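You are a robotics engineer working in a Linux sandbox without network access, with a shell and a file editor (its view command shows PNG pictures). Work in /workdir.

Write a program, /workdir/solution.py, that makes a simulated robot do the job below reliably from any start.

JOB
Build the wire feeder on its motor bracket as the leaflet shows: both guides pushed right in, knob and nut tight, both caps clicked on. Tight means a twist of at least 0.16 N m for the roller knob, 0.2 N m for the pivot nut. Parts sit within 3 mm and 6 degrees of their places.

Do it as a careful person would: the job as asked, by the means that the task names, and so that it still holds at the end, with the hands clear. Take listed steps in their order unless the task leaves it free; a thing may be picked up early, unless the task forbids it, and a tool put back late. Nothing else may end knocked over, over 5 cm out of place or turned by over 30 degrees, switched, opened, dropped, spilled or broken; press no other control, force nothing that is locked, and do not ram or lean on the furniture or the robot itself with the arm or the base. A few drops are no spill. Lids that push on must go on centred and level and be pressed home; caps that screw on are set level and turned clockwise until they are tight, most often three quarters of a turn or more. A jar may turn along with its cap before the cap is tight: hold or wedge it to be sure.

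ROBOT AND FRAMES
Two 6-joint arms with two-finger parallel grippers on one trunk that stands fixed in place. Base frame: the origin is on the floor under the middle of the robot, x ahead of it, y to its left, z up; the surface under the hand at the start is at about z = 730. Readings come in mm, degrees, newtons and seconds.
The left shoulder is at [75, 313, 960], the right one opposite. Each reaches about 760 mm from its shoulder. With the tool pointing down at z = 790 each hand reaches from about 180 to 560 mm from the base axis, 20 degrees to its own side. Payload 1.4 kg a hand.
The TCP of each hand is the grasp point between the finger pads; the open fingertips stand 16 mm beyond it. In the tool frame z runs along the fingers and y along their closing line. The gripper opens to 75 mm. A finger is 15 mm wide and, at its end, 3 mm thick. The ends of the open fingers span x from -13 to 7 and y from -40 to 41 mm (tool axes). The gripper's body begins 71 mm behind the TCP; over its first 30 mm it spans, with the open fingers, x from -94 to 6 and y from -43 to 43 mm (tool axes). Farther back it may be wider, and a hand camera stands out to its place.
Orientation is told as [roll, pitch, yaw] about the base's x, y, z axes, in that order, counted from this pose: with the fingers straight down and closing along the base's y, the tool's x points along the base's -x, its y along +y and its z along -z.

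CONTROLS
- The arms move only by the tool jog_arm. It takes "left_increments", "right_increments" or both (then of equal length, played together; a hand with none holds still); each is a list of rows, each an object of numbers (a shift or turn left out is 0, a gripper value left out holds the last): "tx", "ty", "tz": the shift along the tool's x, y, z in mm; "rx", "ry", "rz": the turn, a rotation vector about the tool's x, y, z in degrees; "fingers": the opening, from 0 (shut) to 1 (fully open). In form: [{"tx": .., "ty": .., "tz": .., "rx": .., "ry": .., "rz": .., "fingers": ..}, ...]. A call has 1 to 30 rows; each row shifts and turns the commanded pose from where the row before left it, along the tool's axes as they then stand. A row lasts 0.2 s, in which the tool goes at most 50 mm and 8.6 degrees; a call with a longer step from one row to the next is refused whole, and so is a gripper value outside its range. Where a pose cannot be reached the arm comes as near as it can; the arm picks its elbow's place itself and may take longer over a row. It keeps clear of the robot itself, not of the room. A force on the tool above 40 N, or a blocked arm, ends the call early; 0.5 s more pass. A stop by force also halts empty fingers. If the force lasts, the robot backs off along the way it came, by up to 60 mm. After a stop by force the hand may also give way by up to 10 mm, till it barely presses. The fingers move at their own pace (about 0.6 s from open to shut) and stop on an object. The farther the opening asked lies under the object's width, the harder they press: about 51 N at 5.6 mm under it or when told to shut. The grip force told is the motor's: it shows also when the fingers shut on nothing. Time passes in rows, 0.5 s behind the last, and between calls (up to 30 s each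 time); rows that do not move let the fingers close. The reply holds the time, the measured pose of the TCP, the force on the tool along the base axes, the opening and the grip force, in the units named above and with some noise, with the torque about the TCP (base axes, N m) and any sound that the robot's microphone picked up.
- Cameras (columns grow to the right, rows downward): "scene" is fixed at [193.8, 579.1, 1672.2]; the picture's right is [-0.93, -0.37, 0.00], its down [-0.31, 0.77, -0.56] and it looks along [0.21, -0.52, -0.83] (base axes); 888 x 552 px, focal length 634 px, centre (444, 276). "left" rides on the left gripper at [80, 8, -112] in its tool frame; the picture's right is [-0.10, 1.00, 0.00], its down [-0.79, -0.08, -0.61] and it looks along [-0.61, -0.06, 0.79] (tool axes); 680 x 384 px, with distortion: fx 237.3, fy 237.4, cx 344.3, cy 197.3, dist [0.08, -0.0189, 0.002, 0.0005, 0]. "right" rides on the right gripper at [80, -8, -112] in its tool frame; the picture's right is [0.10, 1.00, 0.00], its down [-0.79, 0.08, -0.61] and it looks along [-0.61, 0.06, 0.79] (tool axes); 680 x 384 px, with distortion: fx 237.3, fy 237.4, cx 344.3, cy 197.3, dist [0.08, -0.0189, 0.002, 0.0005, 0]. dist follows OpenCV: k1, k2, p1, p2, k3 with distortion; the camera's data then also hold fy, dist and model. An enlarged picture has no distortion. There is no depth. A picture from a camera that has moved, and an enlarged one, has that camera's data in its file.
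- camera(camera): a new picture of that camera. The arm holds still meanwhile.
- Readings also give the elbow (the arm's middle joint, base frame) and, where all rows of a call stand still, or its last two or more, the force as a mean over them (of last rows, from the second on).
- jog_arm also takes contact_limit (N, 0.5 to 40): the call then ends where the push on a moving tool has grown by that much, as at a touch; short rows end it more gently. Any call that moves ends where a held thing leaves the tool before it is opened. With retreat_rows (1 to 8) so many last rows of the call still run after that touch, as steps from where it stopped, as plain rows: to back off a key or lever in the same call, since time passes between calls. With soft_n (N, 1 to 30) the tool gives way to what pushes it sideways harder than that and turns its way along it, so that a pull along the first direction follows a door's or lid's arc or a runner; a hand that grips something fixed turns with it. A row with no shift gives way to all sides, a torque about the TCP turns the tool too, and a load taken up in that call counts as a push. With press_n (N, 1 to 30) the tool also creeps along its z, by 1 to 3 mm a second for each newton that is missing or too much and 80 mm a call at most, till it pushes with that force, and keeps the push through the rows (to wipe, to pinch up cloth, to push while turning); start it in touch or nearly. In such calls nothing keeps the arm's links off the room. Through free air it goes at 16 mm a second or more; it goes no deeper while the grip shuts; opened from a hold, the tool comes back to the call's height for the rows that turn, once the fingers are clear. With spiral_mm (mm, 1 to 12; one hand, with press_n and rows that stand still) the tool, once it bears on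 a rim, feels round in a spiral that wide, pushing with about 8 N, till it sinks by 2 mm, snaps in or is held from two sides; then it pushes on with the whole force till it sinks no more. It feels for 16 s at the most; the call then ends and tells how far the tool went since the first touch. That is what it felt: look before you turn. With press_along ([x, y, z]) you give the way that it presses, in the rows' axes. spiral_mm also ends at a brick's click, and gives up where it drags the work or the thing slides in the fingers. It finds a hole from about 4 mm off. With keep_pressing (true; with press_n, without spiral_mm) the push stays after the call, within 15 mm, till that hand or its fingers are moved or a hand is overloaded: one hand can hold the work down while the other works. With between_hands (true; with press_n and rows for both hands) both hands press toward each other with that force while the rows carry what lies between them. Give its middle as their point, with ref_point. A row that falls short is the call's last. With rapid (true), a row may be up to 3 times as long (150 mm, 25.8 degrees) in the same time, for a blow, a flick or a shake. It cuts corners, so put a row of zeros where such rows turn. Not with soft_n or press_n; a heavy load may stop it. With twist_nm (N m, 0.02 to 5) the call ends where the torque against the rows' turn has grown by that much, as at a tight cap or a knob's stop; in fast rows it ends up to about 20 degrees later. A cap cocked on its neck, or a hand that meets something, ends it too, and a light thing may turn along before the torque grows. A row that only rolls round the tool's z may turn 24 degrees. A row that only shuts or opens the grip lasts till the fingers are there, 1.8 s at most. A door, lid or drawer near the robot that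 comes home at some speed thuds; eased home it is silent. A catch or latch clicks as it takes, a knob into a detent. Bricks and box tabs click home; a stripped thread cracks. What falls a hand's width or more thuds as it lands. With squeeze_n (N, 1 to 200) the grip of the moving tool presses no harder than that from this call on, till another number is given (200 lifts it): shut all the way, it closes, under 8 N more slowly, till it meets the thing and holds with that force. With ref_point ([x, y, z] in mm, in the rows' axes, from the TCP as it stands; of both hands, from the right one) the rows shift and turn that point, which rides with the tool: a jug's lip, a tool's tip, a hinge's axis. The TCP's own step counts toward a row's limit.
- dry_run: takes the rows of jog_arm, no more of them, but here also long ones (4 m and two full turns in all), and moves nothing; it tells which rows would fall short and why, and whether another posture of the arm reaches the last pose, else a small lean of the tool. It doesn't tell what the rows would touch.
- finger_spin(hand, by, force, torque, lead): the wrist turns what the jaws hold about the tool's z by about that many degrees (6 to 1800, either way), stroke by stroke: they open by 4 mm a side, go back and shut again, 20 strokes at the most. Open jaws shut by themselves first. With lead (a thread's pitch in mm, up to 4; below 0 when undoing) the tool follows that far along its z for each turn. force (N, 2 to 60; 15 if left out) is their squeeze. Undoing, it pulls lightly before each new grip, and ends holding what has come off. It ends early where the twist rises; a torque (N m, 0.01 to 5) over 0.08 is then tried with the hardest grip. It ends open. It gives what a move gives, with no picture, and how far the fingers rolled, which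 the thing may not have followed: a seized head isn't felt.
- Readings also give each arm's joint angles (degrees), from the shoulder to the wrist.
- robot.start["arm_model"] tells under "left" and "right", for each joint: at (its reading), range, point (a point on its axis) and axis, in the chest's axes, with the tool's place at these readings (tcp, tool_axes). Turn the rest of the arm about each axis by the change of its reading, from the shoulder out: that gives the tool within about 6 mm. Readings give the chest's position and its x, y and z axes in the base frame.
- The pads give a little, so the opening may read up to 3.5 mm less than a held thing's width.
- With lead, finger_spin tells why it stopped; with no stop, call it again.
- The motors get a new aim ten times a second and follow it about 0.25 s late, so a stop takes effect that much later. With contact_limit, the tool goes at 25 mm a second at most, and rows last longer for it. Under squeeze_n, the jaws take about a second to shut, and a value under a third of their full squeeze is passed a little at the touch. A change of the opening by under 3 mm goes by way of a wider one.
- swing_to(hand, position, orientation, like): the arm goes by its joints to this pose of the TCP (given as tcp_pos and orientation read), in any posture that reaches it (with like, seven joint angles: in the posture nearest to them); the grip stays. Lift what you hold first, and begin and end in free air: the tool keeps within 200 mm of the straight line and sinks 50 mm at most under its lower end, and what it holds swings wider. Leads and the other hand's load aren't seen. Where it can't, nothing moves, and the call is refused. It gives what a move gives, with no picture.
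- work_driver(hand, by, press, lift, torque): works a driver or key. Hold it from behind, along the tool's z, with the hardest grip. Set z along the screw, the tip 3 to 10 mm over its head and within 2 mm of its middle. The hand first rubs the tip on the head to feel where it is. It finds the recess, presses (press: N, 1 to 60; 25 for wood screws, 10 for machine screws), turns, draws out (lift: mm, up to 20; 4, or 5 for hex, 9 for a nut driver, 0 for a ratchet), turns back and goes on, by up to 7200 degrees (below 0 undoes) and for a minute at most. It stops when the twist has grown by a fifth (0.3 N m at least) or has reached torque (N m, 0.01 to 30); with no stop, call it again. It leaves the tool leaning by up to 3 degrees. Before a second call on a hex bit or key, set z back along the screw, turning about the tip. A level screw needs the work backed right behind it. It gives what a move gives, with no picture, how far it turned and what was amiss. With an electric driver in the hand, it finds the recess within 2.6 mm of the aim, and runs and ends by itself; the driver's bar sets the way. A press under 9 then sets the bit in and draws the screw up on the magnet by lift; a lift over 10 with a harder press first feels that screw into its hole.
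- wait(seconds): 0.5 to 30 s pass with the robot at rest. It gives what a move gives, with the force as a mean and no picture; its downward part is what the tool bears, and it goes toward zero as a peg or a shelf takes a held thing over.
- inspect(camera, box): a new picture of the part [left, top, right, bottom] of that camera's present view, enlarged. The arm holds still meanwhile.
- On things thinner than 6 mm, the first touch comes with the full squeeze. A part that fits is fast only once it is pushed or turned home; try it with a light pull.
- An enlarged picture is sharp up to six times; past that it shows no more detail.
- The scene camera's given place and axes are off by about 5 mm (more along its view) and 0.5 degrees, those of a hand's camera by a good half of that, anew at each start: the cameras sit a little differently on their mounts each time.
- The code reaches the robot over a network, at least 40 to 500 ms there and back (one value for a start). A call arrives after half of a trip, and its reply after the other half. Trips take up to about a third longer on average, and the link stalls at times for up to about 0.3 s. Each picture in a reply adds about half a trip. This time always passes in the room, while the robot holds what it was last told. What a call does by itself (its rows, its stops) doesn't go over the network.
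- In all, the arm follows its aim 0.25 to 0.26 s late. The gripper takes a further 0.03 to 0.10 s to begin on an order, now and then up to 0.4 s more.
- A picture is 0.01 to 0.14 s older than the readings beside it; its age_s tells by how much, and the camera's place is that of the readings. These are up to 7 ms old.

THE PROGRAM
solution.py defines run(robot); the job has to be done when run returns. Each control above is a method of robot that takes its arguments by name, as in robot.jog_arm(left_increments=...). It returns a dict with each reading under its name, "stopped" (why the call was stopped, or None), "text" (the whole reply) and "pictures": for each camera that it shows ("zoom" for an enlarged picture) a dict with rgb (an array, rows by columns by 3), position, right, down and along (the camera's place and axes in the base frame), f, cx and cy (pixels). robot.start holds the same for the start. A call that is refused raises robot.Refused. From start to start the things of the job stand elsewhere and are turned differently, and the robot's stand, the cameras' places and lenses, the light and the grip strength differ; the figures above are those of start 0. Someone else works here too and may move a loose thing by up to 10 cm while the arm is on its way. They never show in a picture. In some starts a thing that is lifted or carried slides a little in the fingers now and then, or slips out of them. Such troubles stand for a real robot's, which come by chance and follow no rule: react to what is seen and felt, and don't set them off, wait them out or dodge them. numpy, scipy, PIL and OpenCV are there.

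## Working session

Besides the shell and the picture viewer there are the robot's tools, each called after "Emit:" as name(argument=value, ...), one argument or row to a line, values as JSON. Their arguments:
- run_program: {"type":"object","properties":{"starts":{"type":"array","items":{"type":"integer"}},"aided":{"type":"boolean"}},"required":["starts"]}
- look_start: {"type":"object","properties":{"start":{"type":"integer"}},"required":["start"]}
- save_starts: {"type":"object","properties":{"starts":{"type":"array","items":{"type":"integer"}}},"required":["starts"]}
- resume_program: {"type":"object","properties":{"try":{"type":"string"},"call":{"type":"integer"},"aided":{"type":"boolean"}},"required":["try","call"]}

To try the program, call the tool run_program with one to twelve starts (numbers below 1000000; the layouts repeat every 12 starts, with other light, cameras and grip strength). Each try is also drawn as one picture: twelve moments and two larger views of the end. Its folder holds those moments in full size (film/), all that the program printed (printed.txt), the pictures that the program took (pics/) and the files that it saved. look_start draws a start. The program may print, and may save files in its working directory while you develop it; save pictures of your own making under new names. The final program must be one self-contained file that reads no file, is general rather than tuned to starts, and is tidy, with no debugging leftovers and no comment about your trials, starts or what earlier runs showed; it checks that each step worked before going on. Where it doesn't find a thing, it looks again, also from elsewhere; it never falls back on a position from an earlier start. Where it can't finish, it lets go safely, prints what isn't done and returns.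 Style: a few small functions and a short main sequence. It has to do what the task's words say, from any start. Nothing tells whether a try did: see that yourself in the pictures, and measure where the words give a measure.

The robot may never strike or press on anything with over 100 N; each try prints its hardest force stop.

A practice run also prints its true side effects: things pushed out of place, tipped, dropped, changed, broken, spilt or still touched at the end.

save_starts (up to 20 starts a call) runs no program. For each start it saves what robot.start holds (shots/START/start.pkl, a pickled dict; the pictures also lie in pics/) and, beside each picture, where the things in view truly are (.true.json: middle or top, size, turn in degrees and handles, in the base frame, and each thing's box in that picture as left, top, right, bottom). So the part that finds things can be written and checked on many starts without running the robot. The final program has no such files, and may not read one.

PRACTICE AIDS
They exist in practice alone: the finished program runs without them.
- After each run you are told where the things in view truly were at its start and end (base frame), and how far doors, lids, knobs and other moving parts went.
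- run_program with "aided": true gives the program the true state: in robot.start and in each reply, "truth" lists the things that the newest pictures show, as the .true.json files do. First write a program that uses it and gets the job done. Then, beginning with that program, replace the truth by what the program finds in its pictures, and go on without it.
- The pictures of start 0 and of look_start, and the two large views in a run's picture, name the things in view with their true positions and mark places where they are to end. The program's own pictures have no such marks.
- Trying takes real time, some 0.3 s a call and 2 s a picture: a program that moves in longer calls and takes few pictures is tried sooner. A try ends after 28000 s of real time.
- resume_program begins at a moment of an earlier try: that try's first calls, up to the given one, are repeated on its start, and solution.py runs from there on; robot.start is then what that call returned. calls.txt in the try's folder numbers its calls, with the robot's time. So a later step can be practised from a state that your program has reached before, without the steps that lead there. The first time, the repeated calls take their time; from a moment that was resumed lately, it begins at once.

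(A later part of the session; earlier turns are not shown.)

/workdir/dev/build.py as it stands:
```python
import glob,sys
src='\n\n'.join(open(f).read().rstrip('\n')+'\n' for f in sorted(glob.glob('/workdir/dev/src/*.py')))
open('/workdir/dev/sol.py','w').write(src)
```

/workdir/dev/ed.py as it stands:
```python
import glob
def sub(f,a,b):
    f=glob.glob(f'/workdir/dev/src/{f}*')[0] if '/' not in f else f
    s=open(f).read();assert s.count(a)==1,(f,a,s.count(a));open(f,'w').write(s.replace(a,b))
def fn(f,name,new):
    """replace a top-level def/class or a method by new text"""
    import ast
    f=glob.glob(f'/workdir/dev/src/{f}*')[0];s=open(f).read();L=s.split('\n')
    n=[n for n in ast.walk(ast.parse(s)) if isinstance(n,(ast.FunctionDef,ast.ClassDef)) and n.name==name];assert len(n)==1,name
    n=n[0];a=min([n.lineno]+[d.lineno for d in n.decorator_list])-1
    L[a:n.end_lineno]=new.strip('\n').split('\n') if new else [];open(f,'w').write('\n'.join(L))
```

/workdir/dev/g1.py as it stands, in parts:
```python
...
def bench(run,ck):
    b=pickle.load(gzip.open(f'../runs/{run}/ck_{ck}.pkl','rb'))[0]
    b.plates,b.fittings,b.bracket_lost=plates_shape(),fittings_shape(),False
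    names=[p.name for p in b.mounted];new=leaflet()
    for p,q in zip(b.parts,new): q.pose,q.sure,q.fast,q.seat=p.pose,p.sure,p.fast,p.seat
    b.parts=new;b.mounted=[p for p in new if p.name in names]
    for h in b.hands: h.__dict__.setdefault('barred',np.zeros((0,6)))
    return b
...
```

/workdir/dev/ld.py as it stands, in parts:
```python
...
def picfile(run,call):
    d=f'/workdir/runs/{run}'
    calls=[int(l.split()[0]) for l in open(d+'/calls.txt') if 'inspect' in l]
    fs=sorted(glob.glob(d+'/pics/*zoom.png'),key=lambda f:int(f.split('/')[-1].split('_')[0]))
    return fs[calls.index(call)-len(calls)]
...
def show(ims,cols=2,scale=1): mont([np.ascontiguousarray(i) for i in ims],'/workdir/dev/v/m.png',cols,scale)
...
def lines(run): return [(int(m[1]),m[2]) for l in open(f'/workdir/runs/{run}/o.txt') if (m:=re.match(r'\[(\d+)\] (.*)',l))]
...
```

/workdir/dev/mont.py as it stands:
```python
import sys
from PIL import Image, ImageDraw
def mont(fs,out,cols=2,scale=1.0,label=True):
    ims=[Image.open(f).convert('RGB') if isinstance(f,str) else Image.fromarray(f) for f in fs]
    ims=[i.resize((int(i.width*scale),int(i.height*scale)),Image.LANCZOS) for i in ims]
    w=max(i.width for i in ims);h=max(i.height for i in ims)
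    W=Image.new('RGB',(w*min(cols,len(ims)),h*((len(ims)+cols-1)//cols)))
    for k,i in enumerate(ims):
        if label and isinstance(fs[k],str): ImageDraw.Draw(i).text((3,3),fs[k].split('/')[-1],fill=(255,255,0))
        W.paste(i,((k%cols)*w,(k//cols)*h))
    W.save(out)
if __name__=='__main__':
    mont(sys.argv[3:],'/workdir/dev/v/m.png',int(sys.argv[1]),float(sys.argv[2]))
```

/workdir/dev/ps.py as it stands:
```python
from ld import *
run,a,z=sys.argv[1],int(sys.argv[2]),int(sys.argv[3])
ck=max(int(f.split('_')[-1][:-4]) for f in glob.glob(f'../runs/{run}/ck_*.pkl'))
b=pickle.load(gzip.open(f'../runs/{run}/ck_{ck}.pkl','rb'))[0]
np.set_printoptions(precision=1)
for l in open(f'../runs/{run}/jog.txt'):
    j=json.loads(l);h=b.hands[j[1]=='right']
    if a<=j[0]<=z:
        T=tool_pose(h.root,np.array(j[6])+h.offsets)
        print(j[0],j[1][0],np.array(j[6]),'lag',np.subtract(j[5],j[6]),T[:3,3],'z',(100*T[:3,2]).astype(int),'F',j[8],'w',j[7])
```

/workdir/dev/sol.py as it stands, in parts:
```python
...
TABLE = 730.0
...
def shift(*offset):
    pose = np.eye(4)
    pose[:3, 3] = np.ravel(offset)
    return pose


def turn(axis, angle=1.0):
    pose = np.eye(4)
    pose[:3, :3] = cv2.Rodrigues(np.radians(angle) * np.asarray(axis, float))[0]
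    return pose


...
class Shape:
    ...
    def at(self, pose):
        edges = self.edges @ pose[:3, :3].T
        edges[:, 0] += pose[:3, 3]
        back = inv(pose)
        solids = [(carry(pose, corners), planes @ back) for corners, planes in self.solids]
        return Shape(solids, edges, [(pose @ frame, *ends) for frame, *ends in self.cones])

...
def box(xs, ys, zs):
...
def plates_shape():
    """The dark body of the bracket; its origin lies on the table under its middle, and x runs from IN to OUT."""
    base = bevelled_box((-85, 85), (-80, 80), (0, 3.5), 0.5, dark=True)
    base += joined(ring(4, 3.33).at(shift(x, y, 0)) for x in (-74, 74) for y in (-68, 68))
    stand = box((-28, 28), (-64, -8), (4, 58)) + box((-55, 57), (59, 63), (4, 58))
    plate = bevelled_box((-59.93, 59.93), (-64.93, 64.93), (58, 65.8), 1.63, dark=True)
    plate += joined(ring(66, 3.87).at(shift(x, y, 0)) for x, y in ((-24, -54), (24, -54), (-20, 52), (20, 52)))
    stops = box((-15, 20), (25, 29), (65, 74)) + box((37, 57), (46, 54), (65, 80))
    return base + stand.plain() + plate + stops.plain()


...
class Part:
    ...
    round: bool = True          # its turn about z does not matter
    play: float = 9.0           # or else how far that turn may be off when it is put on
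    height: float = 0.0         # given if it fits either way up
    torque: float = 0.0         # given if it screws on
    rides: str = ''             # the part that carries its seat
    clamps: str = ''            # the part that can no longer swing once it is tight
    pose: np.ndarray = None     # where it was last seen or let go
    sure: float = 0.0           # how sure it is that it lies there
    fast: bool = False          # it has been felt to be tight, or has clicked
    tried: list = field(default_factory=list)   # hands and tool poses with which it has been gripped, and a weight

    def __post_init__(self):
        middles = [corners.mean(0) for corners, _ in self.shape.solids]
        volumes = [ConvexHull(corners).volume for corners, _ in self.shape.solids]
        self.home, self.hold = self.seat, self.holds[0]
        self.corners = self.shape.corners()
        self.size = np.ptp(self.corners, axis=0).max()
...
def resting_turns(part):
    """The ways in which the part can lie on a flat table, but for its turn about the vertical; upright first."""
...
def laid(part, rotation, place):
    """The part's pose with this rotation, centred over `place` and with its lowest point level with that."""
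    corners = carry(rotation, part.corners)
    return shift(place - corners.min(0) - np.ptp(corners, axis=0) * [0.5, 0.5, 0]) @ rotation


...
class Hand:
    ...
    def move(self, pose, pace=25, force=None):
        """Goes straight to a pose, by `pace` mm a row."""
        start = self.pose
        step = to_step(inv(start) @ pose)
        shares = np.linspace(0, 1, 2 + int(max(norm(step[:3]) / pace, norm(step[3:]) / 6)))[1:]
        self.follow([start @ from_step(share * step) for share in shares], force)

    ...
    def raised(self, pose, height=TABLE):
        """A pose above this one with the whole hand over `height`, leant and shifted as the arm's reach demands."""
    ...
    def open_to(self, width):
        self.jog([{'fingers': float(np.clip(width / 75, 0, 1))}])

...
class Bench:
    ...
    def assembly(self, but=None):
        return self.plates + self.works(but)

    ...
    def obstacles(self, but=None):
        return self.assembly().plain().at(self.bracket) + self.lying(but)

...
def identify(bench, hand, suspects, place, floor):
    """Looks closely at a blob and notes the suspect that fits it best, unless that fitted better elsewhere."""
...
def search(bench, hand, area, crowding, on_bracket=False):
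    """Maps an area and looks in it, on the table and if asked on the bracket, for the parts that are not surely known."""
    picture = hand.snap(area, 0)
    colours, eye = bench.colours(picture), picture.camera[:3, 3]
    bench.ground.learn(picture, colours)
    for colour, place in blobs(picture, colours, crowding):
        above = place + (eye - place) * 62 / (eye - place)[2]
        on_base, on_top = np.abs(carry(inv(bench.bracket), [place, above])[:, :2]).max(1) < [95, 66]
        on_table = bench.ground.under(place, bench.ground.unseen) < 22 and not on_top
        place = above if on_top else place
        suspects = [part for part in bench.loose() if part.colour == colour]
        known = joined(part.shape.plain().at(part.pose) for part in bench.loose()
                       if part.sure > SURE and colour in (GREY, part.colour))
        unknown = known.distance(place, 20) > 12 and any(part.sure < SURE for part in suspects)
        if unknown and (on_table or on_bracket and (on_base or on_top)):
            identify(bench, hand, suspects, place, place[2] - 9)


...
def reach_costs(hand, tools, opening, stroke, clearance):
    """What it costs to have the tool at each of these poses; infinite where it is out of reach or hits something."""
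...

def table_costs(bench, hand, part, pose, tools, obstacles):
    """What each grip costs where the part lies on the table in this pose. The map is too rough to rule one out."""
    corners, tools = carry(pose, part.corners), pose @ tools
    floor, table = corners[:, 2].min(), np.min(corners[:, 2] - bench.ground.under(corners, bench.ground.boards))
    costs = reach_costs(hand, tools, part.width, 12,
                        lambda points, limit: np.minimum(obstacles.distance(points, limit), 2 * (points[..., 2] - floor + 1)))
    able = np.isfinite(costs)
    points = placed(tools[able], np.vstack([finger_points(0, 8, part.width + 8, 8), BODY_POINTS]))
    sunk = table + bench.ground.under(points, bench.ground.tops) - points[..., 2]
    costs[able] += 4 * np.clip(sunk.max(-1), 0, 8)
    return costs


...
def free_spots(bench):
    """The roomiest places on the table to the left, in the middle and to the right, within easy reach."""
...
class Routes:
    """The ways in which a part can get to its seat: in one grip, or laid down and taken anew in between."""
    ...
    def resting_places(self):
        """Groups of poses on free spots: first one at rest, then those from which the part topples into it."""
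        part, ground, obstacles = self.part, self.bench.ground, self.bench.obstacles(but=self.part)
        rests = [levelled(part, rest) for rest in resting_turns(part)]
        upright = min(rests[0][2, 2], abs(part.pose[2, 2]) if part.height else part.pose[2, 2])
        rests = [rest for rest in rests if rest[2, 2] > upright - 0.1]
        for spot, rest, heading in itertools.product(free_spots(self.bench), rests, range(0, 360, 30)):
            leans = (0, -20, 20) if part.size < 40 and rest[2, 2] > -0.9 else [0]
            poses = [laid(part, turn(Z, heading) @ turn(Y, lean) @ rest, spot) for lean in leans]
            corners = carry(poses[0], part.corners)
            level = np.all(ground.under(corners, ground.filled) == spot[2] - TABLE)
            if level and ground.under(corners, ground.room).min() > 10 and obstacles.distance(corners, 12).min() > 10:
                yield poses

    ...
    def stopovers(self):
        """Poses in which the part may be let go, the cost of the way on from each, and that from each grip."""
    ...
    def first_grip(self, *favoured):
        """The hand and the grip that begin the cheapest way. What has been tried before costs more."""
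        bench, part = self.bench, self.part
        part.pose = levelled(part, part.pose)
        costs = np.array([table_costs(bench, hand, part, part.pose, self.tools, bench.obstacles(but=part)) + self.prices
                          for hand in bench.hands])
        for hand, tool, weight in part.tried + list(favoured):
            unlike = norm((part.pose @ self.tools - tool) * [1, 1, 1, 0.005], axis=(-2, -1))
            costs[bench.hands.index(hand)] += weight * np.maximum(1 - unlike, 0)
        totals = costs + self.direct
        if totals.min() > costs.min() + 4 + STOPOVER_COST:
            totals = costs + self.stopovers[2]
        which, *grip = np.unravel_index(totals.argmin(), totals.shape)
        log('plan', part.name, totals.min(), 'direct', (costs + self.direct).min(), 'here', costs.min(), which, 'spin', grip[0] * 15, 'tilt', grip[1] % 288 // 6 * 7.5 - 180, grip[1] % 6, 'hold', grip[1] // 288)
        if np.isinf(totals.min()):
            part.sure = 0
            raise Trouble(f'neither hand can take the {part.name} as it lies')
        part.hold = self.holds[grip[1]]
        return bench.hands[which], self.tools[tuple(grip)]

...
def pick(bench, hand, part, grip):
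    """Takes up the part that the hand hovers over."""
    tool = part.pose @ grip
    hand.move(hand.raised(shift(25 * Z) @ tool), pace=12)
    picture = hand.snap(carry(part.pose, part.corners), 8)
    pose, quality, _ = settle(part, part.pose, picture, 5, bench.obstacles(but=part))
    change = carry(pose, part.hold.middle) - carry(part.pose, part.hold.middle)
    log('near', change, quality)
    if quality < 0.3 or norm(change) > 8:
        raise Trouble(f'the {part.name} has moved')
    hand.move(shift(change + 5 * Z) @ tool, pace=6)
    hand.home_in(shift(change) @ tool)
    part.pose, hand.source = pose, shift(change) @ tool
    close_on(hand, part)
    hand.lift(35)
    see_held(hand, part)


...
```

```bash
cd /workdir/dev; ./rg 042_start17 522 540 | cut -c1-160; ./rg 042_start21 156 170 | cut -c1-160; ./rg 042_start12 629 660 | cut -c1-160; ./rg 042_start19 895 975 | grep -v -e swing -e bracket| cut -c1-160; python3 - <<'E'
from ld import *
fs=[]
for r,hi in (('042_start17',532),('042_start21',163),('042_start12',650),('042_start19',938),('042_start19',944),('042_start19',973)):
    c=[c for c,l in lines(r) if c<=hi and l.startswith(('blob','loose','near'))][-1];fs.append(cv2.imread(f'../runs/{r}/fit/{c:04d}.jpg')[...,::-1])
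show(fs,2,1)
E
```

```text
[522] SABOTAGE pressure arm at [-123.56 -33.2 137.62] landed (array([-119.34, -75.86, 8.63]), [420.0, 103.0, 740.0], 169)
[522] TROUBLE dropped for practice
[522] CHECKPOINT pressure arm t 794.60 cpu 80.67
[529] blob [244.57 -1.85 744. ] [('bearing cap', 0.0)]
[530] blob [244.57 -1.85 744. ] [('pressure arm', 0.0)]
[531] blob [419.07 109.5 744. ] [('bearing cap', 0.07)]
[532] blob [419.07 109.5 744. ] [('pressure arm', 0.55)]
[532] plan pressure arm inf direct inf here -3.08 0 spin 0 tilt -180.00 0 hold 0
[532] TROUBLE neither hand can take the pressure arm as it lies
[532] CHECKPOINT pressure arm t 803.50 cpu 94.40
[536] blob [241.4 40.27 744. ] [('bearing cap', 0.0)]
[537] blob [241.4 40.27 744. ] [('pressure arm', 0.01)]
[538] blob [420.07 110.46 744. ] [('bearing cap', 0.1)]
[539] blob [420.07 110.46 744. ] [('pressure arm', 0.64)]
[539] plan pressure arm inf direct inf here -3.02 0 spin 0 tilt -180.00 0 hold 0
[539] TROUBLE neither hand can take the pressure arm as it lies
[539] CHECKPOINT pressure arm t 822.60 cpu 107.66
[156] SABOTAGE outlet guide at [107.31 -3.28 143.5 ] landed (array([133.61, 3.64, 5.36]), [407.0, -249.0, 736.0], 24)
[156] TROUBLE dropped for practice
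[156] CHECKPOINT outlet guide t 250.50 cpu 52.97
[163] blob [ 399.63 -254.57 744. ] [('outlet guide', 0.51), ('pivot nut', 0.04), ('lever cap', 0.12)]
[163] plan outlet guide inf direct inf here inf 0 spin 0 tilt -180.00 0 hold 0
[163] TROUBLE neither hand can take the outlet guide as it lies
[163] CHECKPOINT outlet guide t 259.60 cpu 54.55
[167] blob [ 399.57 -255.76 744. ] [('outlet guide', 0.54), ('pivot nut', 0.06), ('lever cap', 0.11)]
[167] plan outlet guide inf direct inf here inf 0 spin 0 tilt -180.00 0 hold 0
[167] TROUBLE neither hand can take the outlet guide as it lies
[167] CHECKPOINT outlet guide t 264.80 cpu 56.09
[629] SABOTAGE pivot nut at [ 34.5 -12.68 139.74] landed (array([20.92, 2.45, 79.47]), [396.0, 18.0, 810.0], 130)
[629] TROUBLE dropped for practice
[629] CHECKPOINT pivot nut t 771.90 cpu 131.99
[650] blob [400.9 21.47 806. ] [('pivot nut', 0.64), ('lever cap', 0.26)]
[650] plan pivot nut inf direct inf here inf 0 spin 0 tilt -180.00 0 hold 0
[650] TROUBLE neither hand can take the pivot nut as it lies
[650] CHECKPOINT pivot nut t 803.20 cpu 135.54
[655] blob [460.27 60.5 744. ] [('pivot nut', 0.17), ('lever cap', 0.38)]
[895] SABOTAGE pressure bearing at [ 45.76 9.25 137.84] landed (array([45.07, 13.43, 98.68]), [526.0, -64.0, 829.0], 0)
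[895] TROUBLE dropped for practice
[895] CHECKPOINT pressure bearing t 1195.70 cpu 152.90
[917] blob [555.53 -45.29 806. ] [('pressure bearing', 0.36)]
[918] blob [555.53 -45.29 806. ] [('tension lever', 0.0)]
[923] blob [540.16 -45.54 806. ] [('pressure bearing', 0.39)]
[924] blob [540.16 -45.54 806. ] [('tension lever', 0.08)]
[929] blob [560.84 -82.16 806. ] [('pressure bearing', 0.45)]
[930] blob [560.84 -82.16 806. ] [('tension lever', 0.21)]
[930] plan pressure bearing 34.26 direct 34.26 here 22.91 1 spin 210 tilt -22.50 5 hold 0
[934] loose pressure bearing [548.92 -64.47 805.85] [-0.16 -0.11 0.98] moved [-2.86 14.52 5.47] 0.49
[934] plan pressure bearing 27.02 direct 27.02 here 13.61 1 spin 165 tilt -15.00 4 hold 0
[936] near [-1.21 6.36 3.39] 0.48
[938] at grip [ 0.04 -0.33 0.82 0.11 0.19 -0.28]
[939] closed 0.00 39.60
[940] TROUBLE the fingers missed the pressure bearing
[940] CHECKPOINT pressure bearing t 1270.10 cpu 167.36
[940] plan pressure bearing 28.79 direct 28.79 here 15.69 1 spin 195 tilt -22.50 4 hold 0
[944] loose pressure bearing [543.89 -54.16 831.52] [ 0.66 -0.02 0.75] moved [-3.63 4.63 22.33] 0.00
[944] TROUBLE the pressure bearing is not where it was
[944] CHECKPOINT pressure bearing t 1274.00 cpu 168.95
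[954] blob [ 545.25 -119.64 744. ] [('pressure bearing', 0.11)]
[955] blob [ 545.25 -119.64 744. ] [('tension lever', 0.0)]
[960] blob [ 551.75 -154.83 744. ] [('pressure bearing', 0.24)]
[961] blob [ 551.75 -154.83 744. ] [('tension lever', 0.0)]
[967] blob [510.91 -83.44 806. ] [('pressure bearing', 0.37)]
[968] blob [510.91 -83.44 806. ] [('tension lever', 0.0)]
[973] blob [480.11 -77.17 806. ] [('pressure bearing', 0.6)]
[973] plan pressure bearing inf direct inf here inf 0 spin 0 tilt -180.00 0 hold 0
[973] TROUBLE neither hand can take the pressure bearing as it lies
[973] CHECKPOINT pressure bearing t 1323.60 cpu 180.39
```

View /workdir/dev/v/m.png

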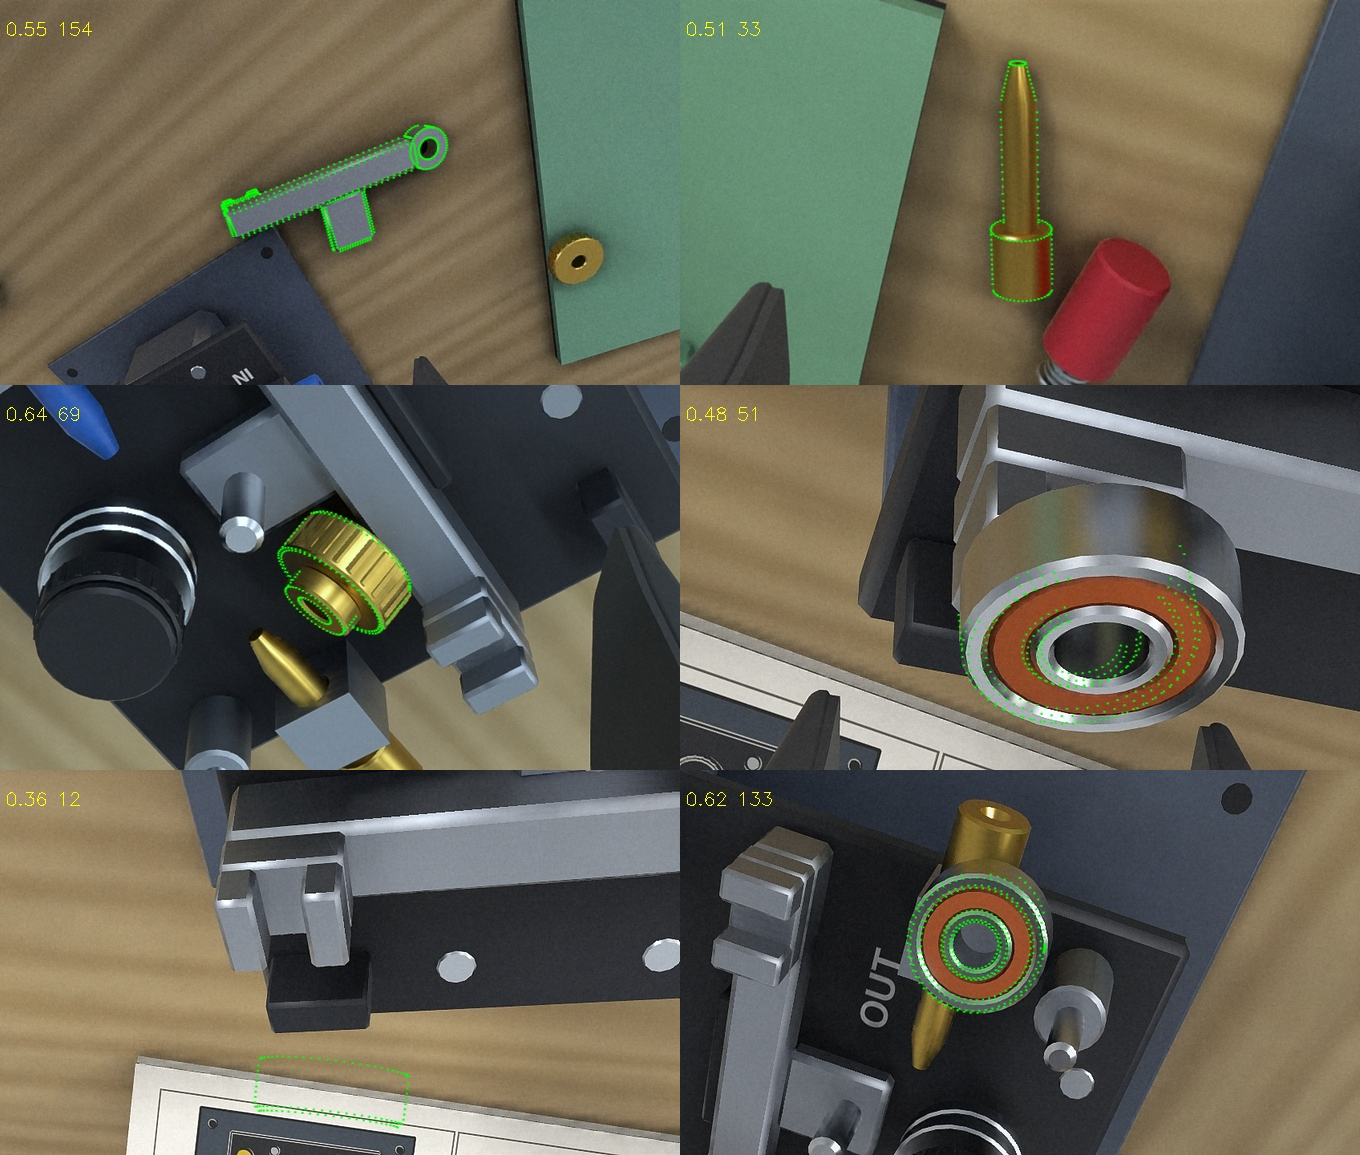

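```bash
cd /workdir/dev; ./rg 042_start13 495 540 | grep -v "0\.[01][0-9]*)\]$" | cut -c1-160 | head -24; echo; ./rg 042_start22 920 935 | cut -c1-160;  ./rg 042_start22 935 1110 | grep -e "cap', 0.[2-9]" -e TROUB -e plan -e loose -e SAID -e short | cut -c1-260; echo; ./rg 042_start23 770 790 | cut -c1-160
```

```text
[510] plan roller knob 30.73 direct inf here 7.89 1 spin 180 tilt 97.50 4 hold 0
[514] loose roller knob [651.67 -51.12 753.88] [-0.51 0.05 -0.86] moved [0.14 1.25 4.31] 0.24
[514] plan roller knob 27.98 direct inf here 5.14 1 spin 180 tilt 97.50 2 hold 0
[515] short [-0.04 2.46 0.47 -2.88 -0.65 -1.51]
[516] TROUBLE something is in the way of the right hand
[516] CHECKPOINT roller knob t 868.60 cpu 139.79
[516] plan roller knob 35.39 direct inf here 12.55 1 spin 180 tilt 97.50 2 hold 0
[519] loose roller knob [651.08 -50.95 754.28] [-0.5 0.05 -0.86] moved [-0.59 0.17 0.4 ] 0.23
[519] plan roller knob 32.50 direct inf here 9.65 1 spin 180 tilt 97.50 2 hold 0
[520] short [-0.23 2.4 0.79 -2.88 -0.07 -0.75]
[521] TROUBLE something is in the way of the right hand
[521] CHECKPOINT roller knob t 892.40 cpu 156.15
[521] plan roller knob 40.32 direct inf here 17.48 1 spin 180 tilt 97.50 2 hold 0
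[524] loose roller knob [648.84 -51.14 755.27] [-0.5 0.04 -0.87] moved [-2.24 -0.19 0.99] 0.23
[524] plan roller knob 36.31 direct inf here 13.46 1 spin 180 tilt 97.50 2 hold 0
[525] short [-0.23 2.24 1.24 -3.23 -0.16 -0.47]
[526] TROUBLE something is in the way of the right hand
[526] CHECKPOINT roller knob t 917.30 cpu 173.35
[526] plan roller knob 44.18 direct inf here 21.33 1 spin 180 tilt 97.50 0 hold 0
[529] loose roller knob [647.3 -51.74 756.84] [-0.49 0.04 -0.87] moved [-1.53 -0.6 1.57] 0.23
[529] plan roller knob 39.75 direct inf here 16.91 1 spin 180 tilt 97.50 2 hold 0
[530] short [-0.08 2.26 1.17 -3.42 -0.23 -0.19]
[531] TROUBLE something is in the way of the right hand
[531] CHECKPOINT roller knob t 943.30 cpu 191.79

[921] held pressure bearing [-0.63 -0.21 18.03] [ 0.04 -0.01 -0.05 -0.1 -0.1 0. ] 0.81 134.21
[921] off [-0.13 0.21] -0.62 [ 0.12 -0.14 0.39] [-5.8, 3.7, 0.4]
[924] CHECKPOINT pressure bearing t 1318.80 cpu 222.21
[926] seated pressure bearing [ 0.09 -0.15 -0.24 -0.27 -0.09 -0. ] 0.84
[926] CHECKPOINT bearing cap t 1318.80 cpu 222.84
[926] plan bearing cap 38.23 direct inf here 1.91 0 spin 15 tilt -135.00 0 hold 0
[929] loose bearing cap [320.43 204.82 744.49] [-0.94 0.35 0.03] moved [-15.13 -12.15 -12.67] 0.00
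[929] TROUBLE the bearing cap is not where it was
[929] CHECKPOINT bearing cap t 1347.90 cpu 244.58
[998] TROUBLE the bearing cap is not to be found
[1044] blob [ 159.71 -274.43 744. ] [('bearing cap', 0.43)]
[1067] plan bearing cap 16.20 direct 16.20 here 7.75 1 spin 240 tilt 22.50 4 hold 0
[1069] SAID ["right hand out of reach, approached as far as the arm can: row 8 (row 8: the arm would meet the robot's body; short by 8.0 mm 
[1069] TROUBLE the right hand fell short
[1069] plan bearing cap 19.72 direct 19.72 here 10.10 1 spin 255 tilt 22.50 4 hold 0
[1070] SAID ["right hand out of reach, approached as far as the arm can: row 6 (row 6: the arm would meet the robot's body; short by 21.0 mm
[1070] TROUBLE the right hand fell short
[1070] plan bearing cap 22.16 direct 22.16 here 10.86 1 spin 225 tilt 30.00 4 hold 0
[1071] SAID ["right hand out of reach, approached as far as the arm can: row 1 (row 1: the arm would meet the robot's body; short by 2.0 mm 
[1071] TROUBLE the right hand fell short
[1071] plan bearing cap 24.71 direct 24.71 here 14.12 1 spin 255 tilt 22.50 4 hold 0
[1072] SAID ["right hand out of reach, approached as far as the arm can: row 3 (row 3: the arm would meet the robot's body; short by 15.0 mm
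[1072] TROUBLE the right hand fell short
[1072] plan bearing cap 26.64 direct 26.64 here 14.86 1 spin 225 tilt 22.50 3 hold 0
[1075] loose bearing cap [ 168.53 -295.07 732.63] [-0.14 0.07 0.99] moved [ -3.54 0.1 -10.7 ] 0.20
[1075] TROUBLE the bearing cap is not where it was
[1080] SAID ["right hand out of reach, approached as far as the arm can: row 7 (row 7: the arm would meet the robot's body; short by 3.0 mm 
[1080] TROUBLE the right hand fell short
[1088] blob [ 169.72 -299.67 744. ] [('bearing cap', 0.72)]
[1088] plan bearing cap 23.36 direct 23.36 here 12.29 1 spin 330 tilt 30.00 4 hold 0
[1091] loose bearing cap [ 167.37 -296.45 733.85] [ 0.03 -0. 1. ] moved [-1.81 1.78 1.97] 0.74
[1091] plan bearing cap 20.44 direct 20.44 here 9.37 1 spin 15 tilt 30.00 4 hold 0

[773] blob [ 504.76 -114.36 744. ] [('pressure bearing', 0.63)]
[773] plan pressure bearing 13.10 direct 13.10 here 8.45 1 spin 45 tilt 0.00 3 hold 0
[776] loose pressure bearing [ 504.61 -114.17 733.06] [ 0.02 -0.01 1. ] moved [-2.96 -1.38 0.55] 0.47
[776] plan pressure bearing 7.96 direct 7.96 here 3.69 1 spin 300 tilt 0.00 3 hold 0
[777] short [ 0.18 3.71 0.73 -3.43 -1.49 -0.48]
[778] TROUBLE something is in the way of the right hand
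[778] CHECKPOINT pressure bearing t 1049.90 cpu 138.30
[778] plan pressure bearing 15.42 direct 15.42 here 9.65 1 spin 300 tilt 0.00 3 hold 0
[781] loose pressure bearing [ 504.02 -112.8 732.74] [ 0.01 -0. 1. ] moved [-0.59 1.37 -0.33] 0.59
[781] plan pressure bearing 12.99 direct 12.99 here 7.93 1 spin 285 tilt 0.00 3 hold 0
[783] near [-0.75 0.59 0.07] 0.81
[785] at grip [-0.47 0.11 -0. 0.08 0.05 0.06]
[786] closed 24.50 51.90
[788] held pressure bearing [ 0.24 0. 16.92] [ 0.19 0. 0.59 0.17 -0.96 0. ] 0.62 115.70
[788] seat cost 4.59
```

```bash
cd /workdir/dev; cat > c6.py <<'E'
from g1 import *
b=bench('042_start17',539);p=b.parts[4];print(p.pose)
for r in resting_turns(p): print(r[2,:3])
R=Routes(b,p);G=list(R.resting_places());print(len(G),list(free_spots(b)))
poses,rem,onw=R.stopovers
for T,x in zip(poses,rem): print(T[2,:3],T[:2,3].round(),round(np.degrees(np.arctan2(T[1,0],T[0,0]))),round(x,0),end=' | ')
pr=R.prices[:,288:].reshape(24,48,6)
print()
for s in (0,12): print(s,np.arange(-180,180,7.5)[pr[s].min(-1)<20])
E
python3 c6.py | cut -c1-3000
```

```text
[[ -0.33  -0.94   0.01 428.14]
 [ -0.93   0.32  -0.18 154.63]
 [  0.17  -0.07  -0.98 744.  ]
 [  0.     0.     0.     1.  ]]
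[-0.  0.  1.]
[-0.02 -1.    0.  ]
[ 0.17 -0.1  -0.98]
82 [array([340., 174., 730.]), array([340.,   0., 730.]), array([ 292., -200.,  730.])]
[ 0.17 -0.07 -0.98] [428. 155.] -110 inf | [-0.  0.  1.] [293. 185.] 0 36.0 | [-0.  0.  1.] [299. 150.] 30 24.0 | [-0.  0.  1.] [316. 133.] 60 25.0 | [-0.  0.  1.] [329. 127.] 90 30.0 | [-0.  0.  1.] [364. 133.] 120 33.0 | [-0.  0.  1.] [381. 150.] 150 34.0 | [-0.  0.  1.] [387. 163.] 180 29.0 | [-0.  0.  1.] [381. 198.] -150 28.0 | [-0.  0.  1.] [364. 215.] -120 25.0 | [-0.  0.  1.] [351. 221.] -90 24.0 | [-0.  0.  1.] [316. 215.] -60 24.0 | [-0.  0.  1.] [299. 198.] -30 36.0 | [-0.02 -1.    0.  ] [293. 161.] -1 inf | [-0.02 -1.    0.  ] [303. 139.] 29 inf | [-0.02 -1.    0.  ] [322. 127.] 59 inf | [-0.02 -1.    0.  ] [353. 127.] 89 inf | [-0.02 -1.    0.  ] [375. 137.] 119 inf | [-0.02 -1.    0.  ] [387. 156.] 149 inf | [-0.02 -1.    0.  ] [387. 187.] 179 inf | [-0.02 -1.    0.  ] [377. 209.] -151 inf | [-0.02 -1.    0.  ] [358. 221.] -121 inf | [-0.02 -1.    0.  ] [327. 221.] -91 inf | [-0.02 -1.    0.  ] [305. 211.] -61 inf | [-0.02 -1.    0.  ] [293. 192.] -31 inf | [ 0.17 -0.1  -0.98] [366. 132.] 120 inf | [ 0.17 -0.1  -0.98] [383. 151.] 150 inf | [ 0.17 -0.1  -0.98] [388. 185.] 180 inf | [ 0.17 -0.1  -0.98] [382. 200.] -150 inf | [ 0.17 -0.1  -0.98] [363. 217.] -120 inf | [ 0.17 -0.1  -0.98] [329. 222.] -90 inf | [ 0.17 -0.1  -0.98] [314. 216.] -60 inf | [ 0.17 -0.1  -0.98] [297. 197.] -30 inf | [ 0.17 -0.1  -0.98] [292. 163.] 0 inf | [ 0.17 -0.1  -0.98] [298. 148.] 30 inf | [ 0.17 -0.1  -0.98] [317. 131.] 60 inf | [ 0.17 -0.1  -0.98] [351. 126.] 90 inf | [-0.  0.  1.] [293.  11.] 0 36.0 | [-0.  0.  1.] [299. -24.] 30 28.0 | [-0.  0.  1.] [316. -41.] 60 31.0 | [-0.  0.  1.] [329. -47.] 90 41.0 | [-0.  0.  1.] [364. -41.] 120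 28.0 | [-0.  0.  1.] [381. -24.] 150 28.0 | [-0.  0.  1.] [381.  24.] -150 26.0 | [-0.  0.  1.] [364.  41.] -120 24.0 | [-0.  0.  1.] [351.  47.] -90 24.0 | [-0.  0.  1.] [316.  41.] -60 24.0 | [-0.  0.  1.] [299.  24.] -30 33.0 | [-0.02 -1.    0.  ] [303. -35.] 29 inf | [-0.02 -1.    0.  ] [322. -47.] 59 inf | [-0.02 -1.    0.  ] [353. -47.] 89 inf | [-0.02 -1.    0.  ] [375. -37.] 119 inf | [-0.02 -1.    0.  ] [387.  13.] 179 inf | [-0.02 -1.    0.  ] [377.  35.] -151 inf | [-0.02 -1.    0.  ] [358.  47.] -121 inf | [-0.02 -1.    0.  ] [327.  47.] -91 inf | [-0.02 -1.    0.  ] [305.  37.] -61 inf | [ 0.17 -0.1  -0.98] [366. -42.] 120 inf | [ 0.17 -0.1  -0.98] [383. -23.] 150 inf | [ 0.17 -0.1  -0.98] [388.  11.] 180 inf | [ 0.17 -0.1  -0.98] [382.  26.] -150 inf | [ 0.17 -0.1  -0.98] [363.  43.] -120 inf | [ 0.17 -0.1  -0.98] [329.  48.] -90 inf | [ 0.17 -0.1  -0.98] [314.  42.] -60 inf | [ 0.17 -0.1  -0.98] [297.  23.] -30 inf | [ 0.17 -0.1  -0.98] [298. -26.] 30 inf | [ 0.17 -0.1  -0.98] [317. -43.] 60 inf | [ 0.17 -0.1  -0.98] [351. -48.] 90 inf | [-0.  0.  1.] [ 245. -189.] 0 37.0 | [-0.  0.  1.] [ 339. -211.] 180 25.0 | [-0.  0.  1.] [ 333. -176.] -150 25.0 | [-0.  0.  1.] [ 316. -159.] -120 25.0 | [-0.  0.  1.] [ 251. -176.] -30 43.0 | [-0.02 -1.    0.  ] [ 245. -213.] -1 inf | [-0.02 -1.    0.  ] [ 255. -235.]
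0 [-142.5 -135.  -127.5 -120.  -112.5 -105.   -97.5  -90.   -82.5  -75.   -67.5  -60.   -52.5  -45.   -37.5  -30.   -22.5  -15.    -7.5    0.     7.5   15.    22.5   30.    37.5   45.    52.5   60.
   67.5   75.    82.5]
12 [-127.5 -120.  -112.5 -105.   -97.5  -90.   -82.5  -75.   -67.5  -60.   -52.5  -45.   -37.5  -30.   -22.5  -15.    -7.5    0.     7.5   15.    22.5   30.    37.5   45.    52.5   60.    67.5   75.
   82.5   90.    97.5  105. ]
```

```bash
cd /workdir/dev; python3 - <<'E'
from ed import *
sub('20_','''    stand = box((-28, 28), (-64, -8), (4, 58)) + box((-55, 57), (59, 63), (4, 58))
''','''    stand = box((-28, 28), (-64, -8), (4, 58)) + box((-55, 57), (59, 63), (4, 58)) + box((-57, 57), (-62, 62), (46, 58))
''')
sub('60_','def table_costs(bench, hand, part, pose, tools, obstacles):','def table_costs(bench, hand, part, pose, tools, obstacles, room=12):')
sub('60_','reach_costs(hand, tools, part.width, 12,','reach_costs(hand, tools, part.width, room,')
sub('60_','''        for spot, rest, heading in itertools.product(free_spots(self.bench), rests, range(0, 360, 30)):
            leans = (0, -20, 20) if part.size < 40 and rest[2, 2] > -0.9 else [0]
            poses = [laid(part, turn(Z, heading) @ turn(Y, lean) @ rest, spot) for lean in leans]
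''','''        topples = part.size < 40 or len(rests) > 1 and not part.height
        for spot, rest, heading in itertools.product(free_spots(self.bench), rests, range(0, 360, 30)):
            leans = (0, -20, 20) if topples and rest[2, 2] > -0.9 else [0]
            poses = [laid(part, turn(Z, heading) @ turn(Y if part.round else X, lean) @ rest, spot) for lean in leans]
''')
sub('60_','''        """The hand and the grip that begin the cheapest way. What has been tried before costs more."""
''','''        """The hand and the grip that begin the cheapest way. What has been tried before costs more.

        Where the part lies hemmed in, the fingers open less, and may edge another loose part aside.
        """
''')
sub('60_','''        costs = np.array([table_costs(bench, hand, part, part.pose, self.tools, bench.obstacles(but=part)) + self.prices
                          for hand in bench.hands])
''','''        for part.room, obstacles in ((12, bench.obstacles(but=part)), (5, bench.assembly().at(bench.bracket))):
            costs = self.prices + [table_costs(bench, hand, part, part.pose, self.tools, obstacles, part.room)
                                   for hand in bench.hands]
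            if np.isfinite(costs.min()):
                break
''')
sub('60_','totals = costs + self.stopovers[2]','totals = costs + np.minimum(self.stopovers[2], 200)')
sub('20_','''    fast: bool''','''    room: float = 12.0          # by how much more than its width the fingers may open there
    fast: bool''')
sub('70_','''    tool = part.pose @ grip
    hand.move(hand.raised(shift(25 * Z) @ tool), pace=12)
''','''    tool = part.pose @ grip
    hand.open_to(part.width + part.room)
    hand.move(hand.raised(shift(25 * Z) @ tool), pace=12)
''')
sub('55_','''            identify(bench, hand, suspects, place, place[2] - 9)
''','''            for floor in (66, 80, 94) if on_top else [5]:
                identify(bench, hand, suspects, place, TABLE + floor)
''')
E
python3 build.py; cat > c6.py <<'E'
from g1 import *
for r,c,i in (('042_start17',539,4),('042_start21',167,1),('042_start12',650,5)):
    b=bench(r,c);p=b.parts[i];t=time.process_time()
    try: Routes(b,p).first_grip()
    except Trouble as e: print(e)
    print(p.room,time.process_time()-t)
E
python3 c6.py; grep -h "^\[[0-9]*\] loose" ../runs/04[012]*/o.txt | awk '{print $NF, $3,$4}' | sort -n | awk '$1>0.1 && $1<0.46' | tr '\n' ';'; grep -h "blob \[ *1[5-9]" ../runs/042_start22/o.txt ../runs/041_start70/o.txt ../runs/040_start58/o.txt ../runs/037_start46/o.txt | cut -c1-150
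```

```text
plan pressure arm 48.25 direct inf here -3.02 0 spin 0 tilt -105.00 0 hold 1
12 33.576278243000004
plan outlet guide 3.02 direct 3.02 here 1.79 1 spin 0 tilt -90.00 2 hold 0
5 0.14825995599999686
plan pivot nut 38.14 direct inf here 13.65 0 spin 195 tilt 120.00 1 hold 0
5 26.972635773999997
0.16 roller knob;0.20 bearing cap;0.20 tension lever;0.22 pressure bearing;0.23 roller knob;0.23 roller knob;0.23 roller knob;0.23 roller knob;0.24 roller knob;0.27 tension lever;0.30 drive roller;0.30 drive roller;0.32 tension lever;0.32 tension lever;0.33 pressure arm;0.36 roller knob;0.37 outlet guide;0.41 tension lever;0.43 outlet guide;0.45 outlet guide;0.45 roller knob;[36] blob [ 175.94 -143.6   744.  ] [('pressure bearing', 0.02)]
[37] blob [ 175.94 -143.6   744.  ] [('tension lever', 0.62)]
[43] blob [ 160.44 -268.65  744.  ] [('drive roller', 0.05), ('roller knob', 0.05), ('bearing cap', 0.0)]
[44] blob [ 160.44 -268.65  744.  ] [('pressure arm', 0.0)]
[68] blob [162.7  111.89 744.  ] [('drive roller', 0.0), ('roller knob', 0.0), ('bearing cap', 0.01)]
[69] blob [162.7  111.89 744.  ] [('pressure arm', 0.0)]
[77] blob [162.22 324.42 744.  ] [('drive roller', 0.01), ('roller knob', 0.0), ('bearing cap', 0.0)]
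[78] blob [162.22 324.42 744.  ] [('pressure arm', 0.04)]
[976] blob [ 160.6  -268.03  744.  ] [('bearing cap', 0.0)]
[1044] blob [ 159.71 -274.43  744.  ] [('bearing cap', 0.43)]
[1088] blob [ 169.72 -299.67  744.  ] [('bearing cap', 0.72)]
[36] blob [ 175.48 -144.22  744.  ] [('pressure bearing', 0.03)]
[37] blob [ 175.48 -144.22  744.  ] [('tension lever', 0.58)]
[44] blob [ 159.49 -283.55  744.  ] [('drive roller', 0.02), ('roller knob', 0.04), ('bearing cap', 0.77)]
[68] blob [163.17 111.88 744.  ] [('drive roller', 0.01), ('roller knob', 0.0), ('bearing cap', 0.01)]
[69] blob [163.17 111.88 744.  ] [('pressure arm', 0.0)]
[36] blob [ 175.93 -143.42  744.  ] [('pressure bearing', 0.02)]
[37] blob [ 175.93 -143.42  744.  ] [('tension lever', 0.63)]
[43] blob [ 161.91 -321.12  744.  ] [('drive roller', 0.03), ('roller knob', 0.01), ('bearing cap', 0.0)]
[44] blob [ 161.91 -321.12  744.  ] [('pressure arm', 0.0)]
[45] blob [ 160.65 -244.3   744.  ] [('drive roller', 0.0), ('roller knob', 0.0), ('bearing cap', 0.01)]
[46] blob [ 160.65 -244.3   744.  ] [('pressure arm', 0.0)]
[70] blob [164.3 111.  744. ] [('drive roller', 0.0), ('roller knob', 0.0), ('bearing cap', 0.0)]
[71] blob [164.3 111.  744. ] [('pressure arm', 0.0)]
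[79] blob [164.19 329.21 744.  ] [('drive roller', 0.0), ('roller knob', 0.0), ('bearing cap', 0.01)]
[80] blob [164.19 329.21 744.  ] [('pressure arm', 0.0)]
[35] blob [ 175.71 -144.57  744.  ] [('pressure bearing', 0.15)]
[36] blob [ 175.71 -144.57  744.  ] [('tension lever', 0.61)]
[42] blob [ 158.72 -271.01  744.  ] [('drive roller', 0.09), ('roller knob', 0.02), ('bearing cap', 0.1)]
[43] blob [ 158.72 -271.01  744.  ] [('pressure arm', 0.0)]
[68] blob [158.96 146.71 744.  ] [('drive roller', 0.05), ('roller knob', 0.0), ('bearing cap', 0.05)]
[69] blob [158.96 146.71 744.  ] [('pressure arm', 0.0)]
[77] blob [159.23 273.96 744.  ] [('drive roller', 0.13), ('roller knob', 0.06), ('bearing cap', 0.1)]
[78] blob [159.23 273.96 744.  ] [('pressure arm', 0.16)]
[858] blob [ 157.89 -284.32  744.  ] [('bearing cap', 0.53)]
```

```bash
cd /workdir/dev; grep -h "bearing cap" ../runs/040_start58/o.txt | grep -v -e held -e "cap', 0.[01]" | head -12 | cut -c1-150; python3 - <<'E'
from ld import *
r='042_start22'
calls=[int(l.split()[0]) for l in open(f'../runs/{r}/calls.txt') if 'inspect' in l]
print([c for c in calls if 30<c<50 or 1060<c<1095])
show([cv2.imread(picfile(r,c))[...,::-1] for c in (38,39,43,1044,1075,1088)],2,1)
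E
grep -h SAID ../runs/042_start22/o.txt | cut -c1-420; python3 ps.py 042_start22 1064 1082
```

```text
[618] Not done: roller knob, pressure arm, pivot nut, pressure bearing, bearing cap, tension lever, lever cap.
[31, 35, 36, 37, 38, 39, 40, 41, 42, 43, 44, 45, 46, 48, 49, 1062, 1063, 1065, 1066, 1067, 1075, 1078, 1079, 1083, 1084, 1087, 1088, 1091, 1093]
[661] SAID ['heard: thud']
[1069] SAID ["right hand out of reach, approached as far as the arm can: row 8 (row 8: the arm would meet the robot's body; short by 8.0 mm and 2.0 degrees)"]
[1070] SAID ["right hand out of reach, approached as far as the arm can: row 6 (row 6: the arm would meet the robot's body; short by 21.0 mm and 1.0 degrees)"]
[1071] SAID ["right hand out of reach, approached as far as the arm can: row 1 (row 1: the arm would meet the robot's body; short by 2.0 mm and 3.0 degrees)"]
[1072] SAID ["right hand out of reach, approached as far as the arm can: row 3 (row 3: the arm would meet the robot's body; short by 15.0 mm and 0.0 degrees)"]
[1080] SAID ["right hand out of reach, approached as far as the arm can: row 7 (row 7: the arm would meet the robot's body; short by 3.0 mm and 4.0 degrees)"]
[1117] SAID ['heard: snap']
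[1214] SAID ['heard: thud']
[1251] SAID ['heard: snap']
1064 l [-9.  28.4 75.6 56.5  3.1  8.8] lag [ 0.4  0.2  0.3 -0.4  0.2 -0.2] [488.9 236.6 947.3] z [ 30   0 -95] F [1.6, 0.1, 0.7] w 74.9
1068 l [ 39.7  -2.4 110.8  69.2   1.1   0.8] lag [ 0.1  0.1 -0.   0.7 -0.4 -0.3] [231.6 442.2 959.8] z [  0   1 -99] F [1.8, 0.9, 1.6] w 74.9
1069 r [  4.3  -0.7 135.1  61.8  -4.7  -9.4] lag [0. 0. 0. 0. 0. 0.] [ 180.3 -297.   879. ] z [-29 -10 -94] F [-1.4, -1.4, 1.5] w 74.6
1070 r [ 14.7   3.4 134.5  62.   -8.8  -4.5] lag [0. 0. 0. 0. 0. 0.] [ 178.2 -291.9  874.9] z [-31 -24 -91] F [-1.7, -1.0, -1.1] w 74.6
1071 r [ 14.9   2.5 134.5  62.   -9.2  -4.6] lag [0. 0. 0. 0. 0. 0.] [ 179.5 -292.1  876.5] z [-29 -24 -92] F [3.2, -0.5, -0.6] w 74.6
1072 r [ 14.2   7.2 133.1  62.4  -8.5  -2.8] lag [0. 0. 0. 0. 0. 0.] [ 179.7 -292.9  871.4] z [-35 -24 -90] F [-0.9, 0.6, 0.9] w 74.6
1073 r [ -0.6   8.7 140.9  46.4  -2.1 -16.7] lag [ 0.2 -0.6  0.3 -0.2  0.1 -0.4] [ 183.5 -294.4  823.1] z [-30  -3 -95] F [0.6, 0.6, 1.5] w 74.6
1074 r [ -0.6   9.  141.3  46.   -1.9 -16.9] lag [ 0.  -0.3  0.   0.  -0.1 -0. ] [ 181.6 -293.7  821.3] z [-30  -3 -95] F [1.0, 0.3, 0.0] w 25.7
1076 r [  3.7 -11.7 129.4  76.1   0.3   3.4] lag [ 0.2 -1.   0.1  0.3  0.1  0.5] [ 166.9 -294.6  936.9] z [-26  -1 -96] F [1.9, -0.7, -0.3] w 25.7
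1077 r [  3.6 -11.7 129.4  76.1   0.3   3.5] lag [ 0.2 -0.6  0.1  0.2 -0.   0.2] [ 166.9 -294.5  937. ] z [-26  -1 -96] F [2.1, -0.4, 0.1] w 74.6
1080 r [ -0.2 -23.7 134.5  75.7   0.3  41.2] lag [0. 0. 0. 0. 0. 0.] [ 158.1 -328.6  937. ] z [-14   0 -98] F [2.4, 1.8, 0.5] w 74.6
1081 r [  3.5 -13.3 130.3  76.2   0.5   4.9] lag [ 0.4  0.6 -0.8  0.3 -0.1 -0.9] [ 163.  -295.7  937.1] z [-25  -1 -96] F [-0.1, 0.1, -0.2] w 74.6
1082 r [  3.5 -13.3 130.3  76.2   0.5   4.9] lag [ 0.2  0.4 -0.5  0.2 -0.1 -0.5] [ 162.9 -295.6  937.1] z [-25  -1 -96] F [0.5, -1.3, -0.2] w 74.6
```

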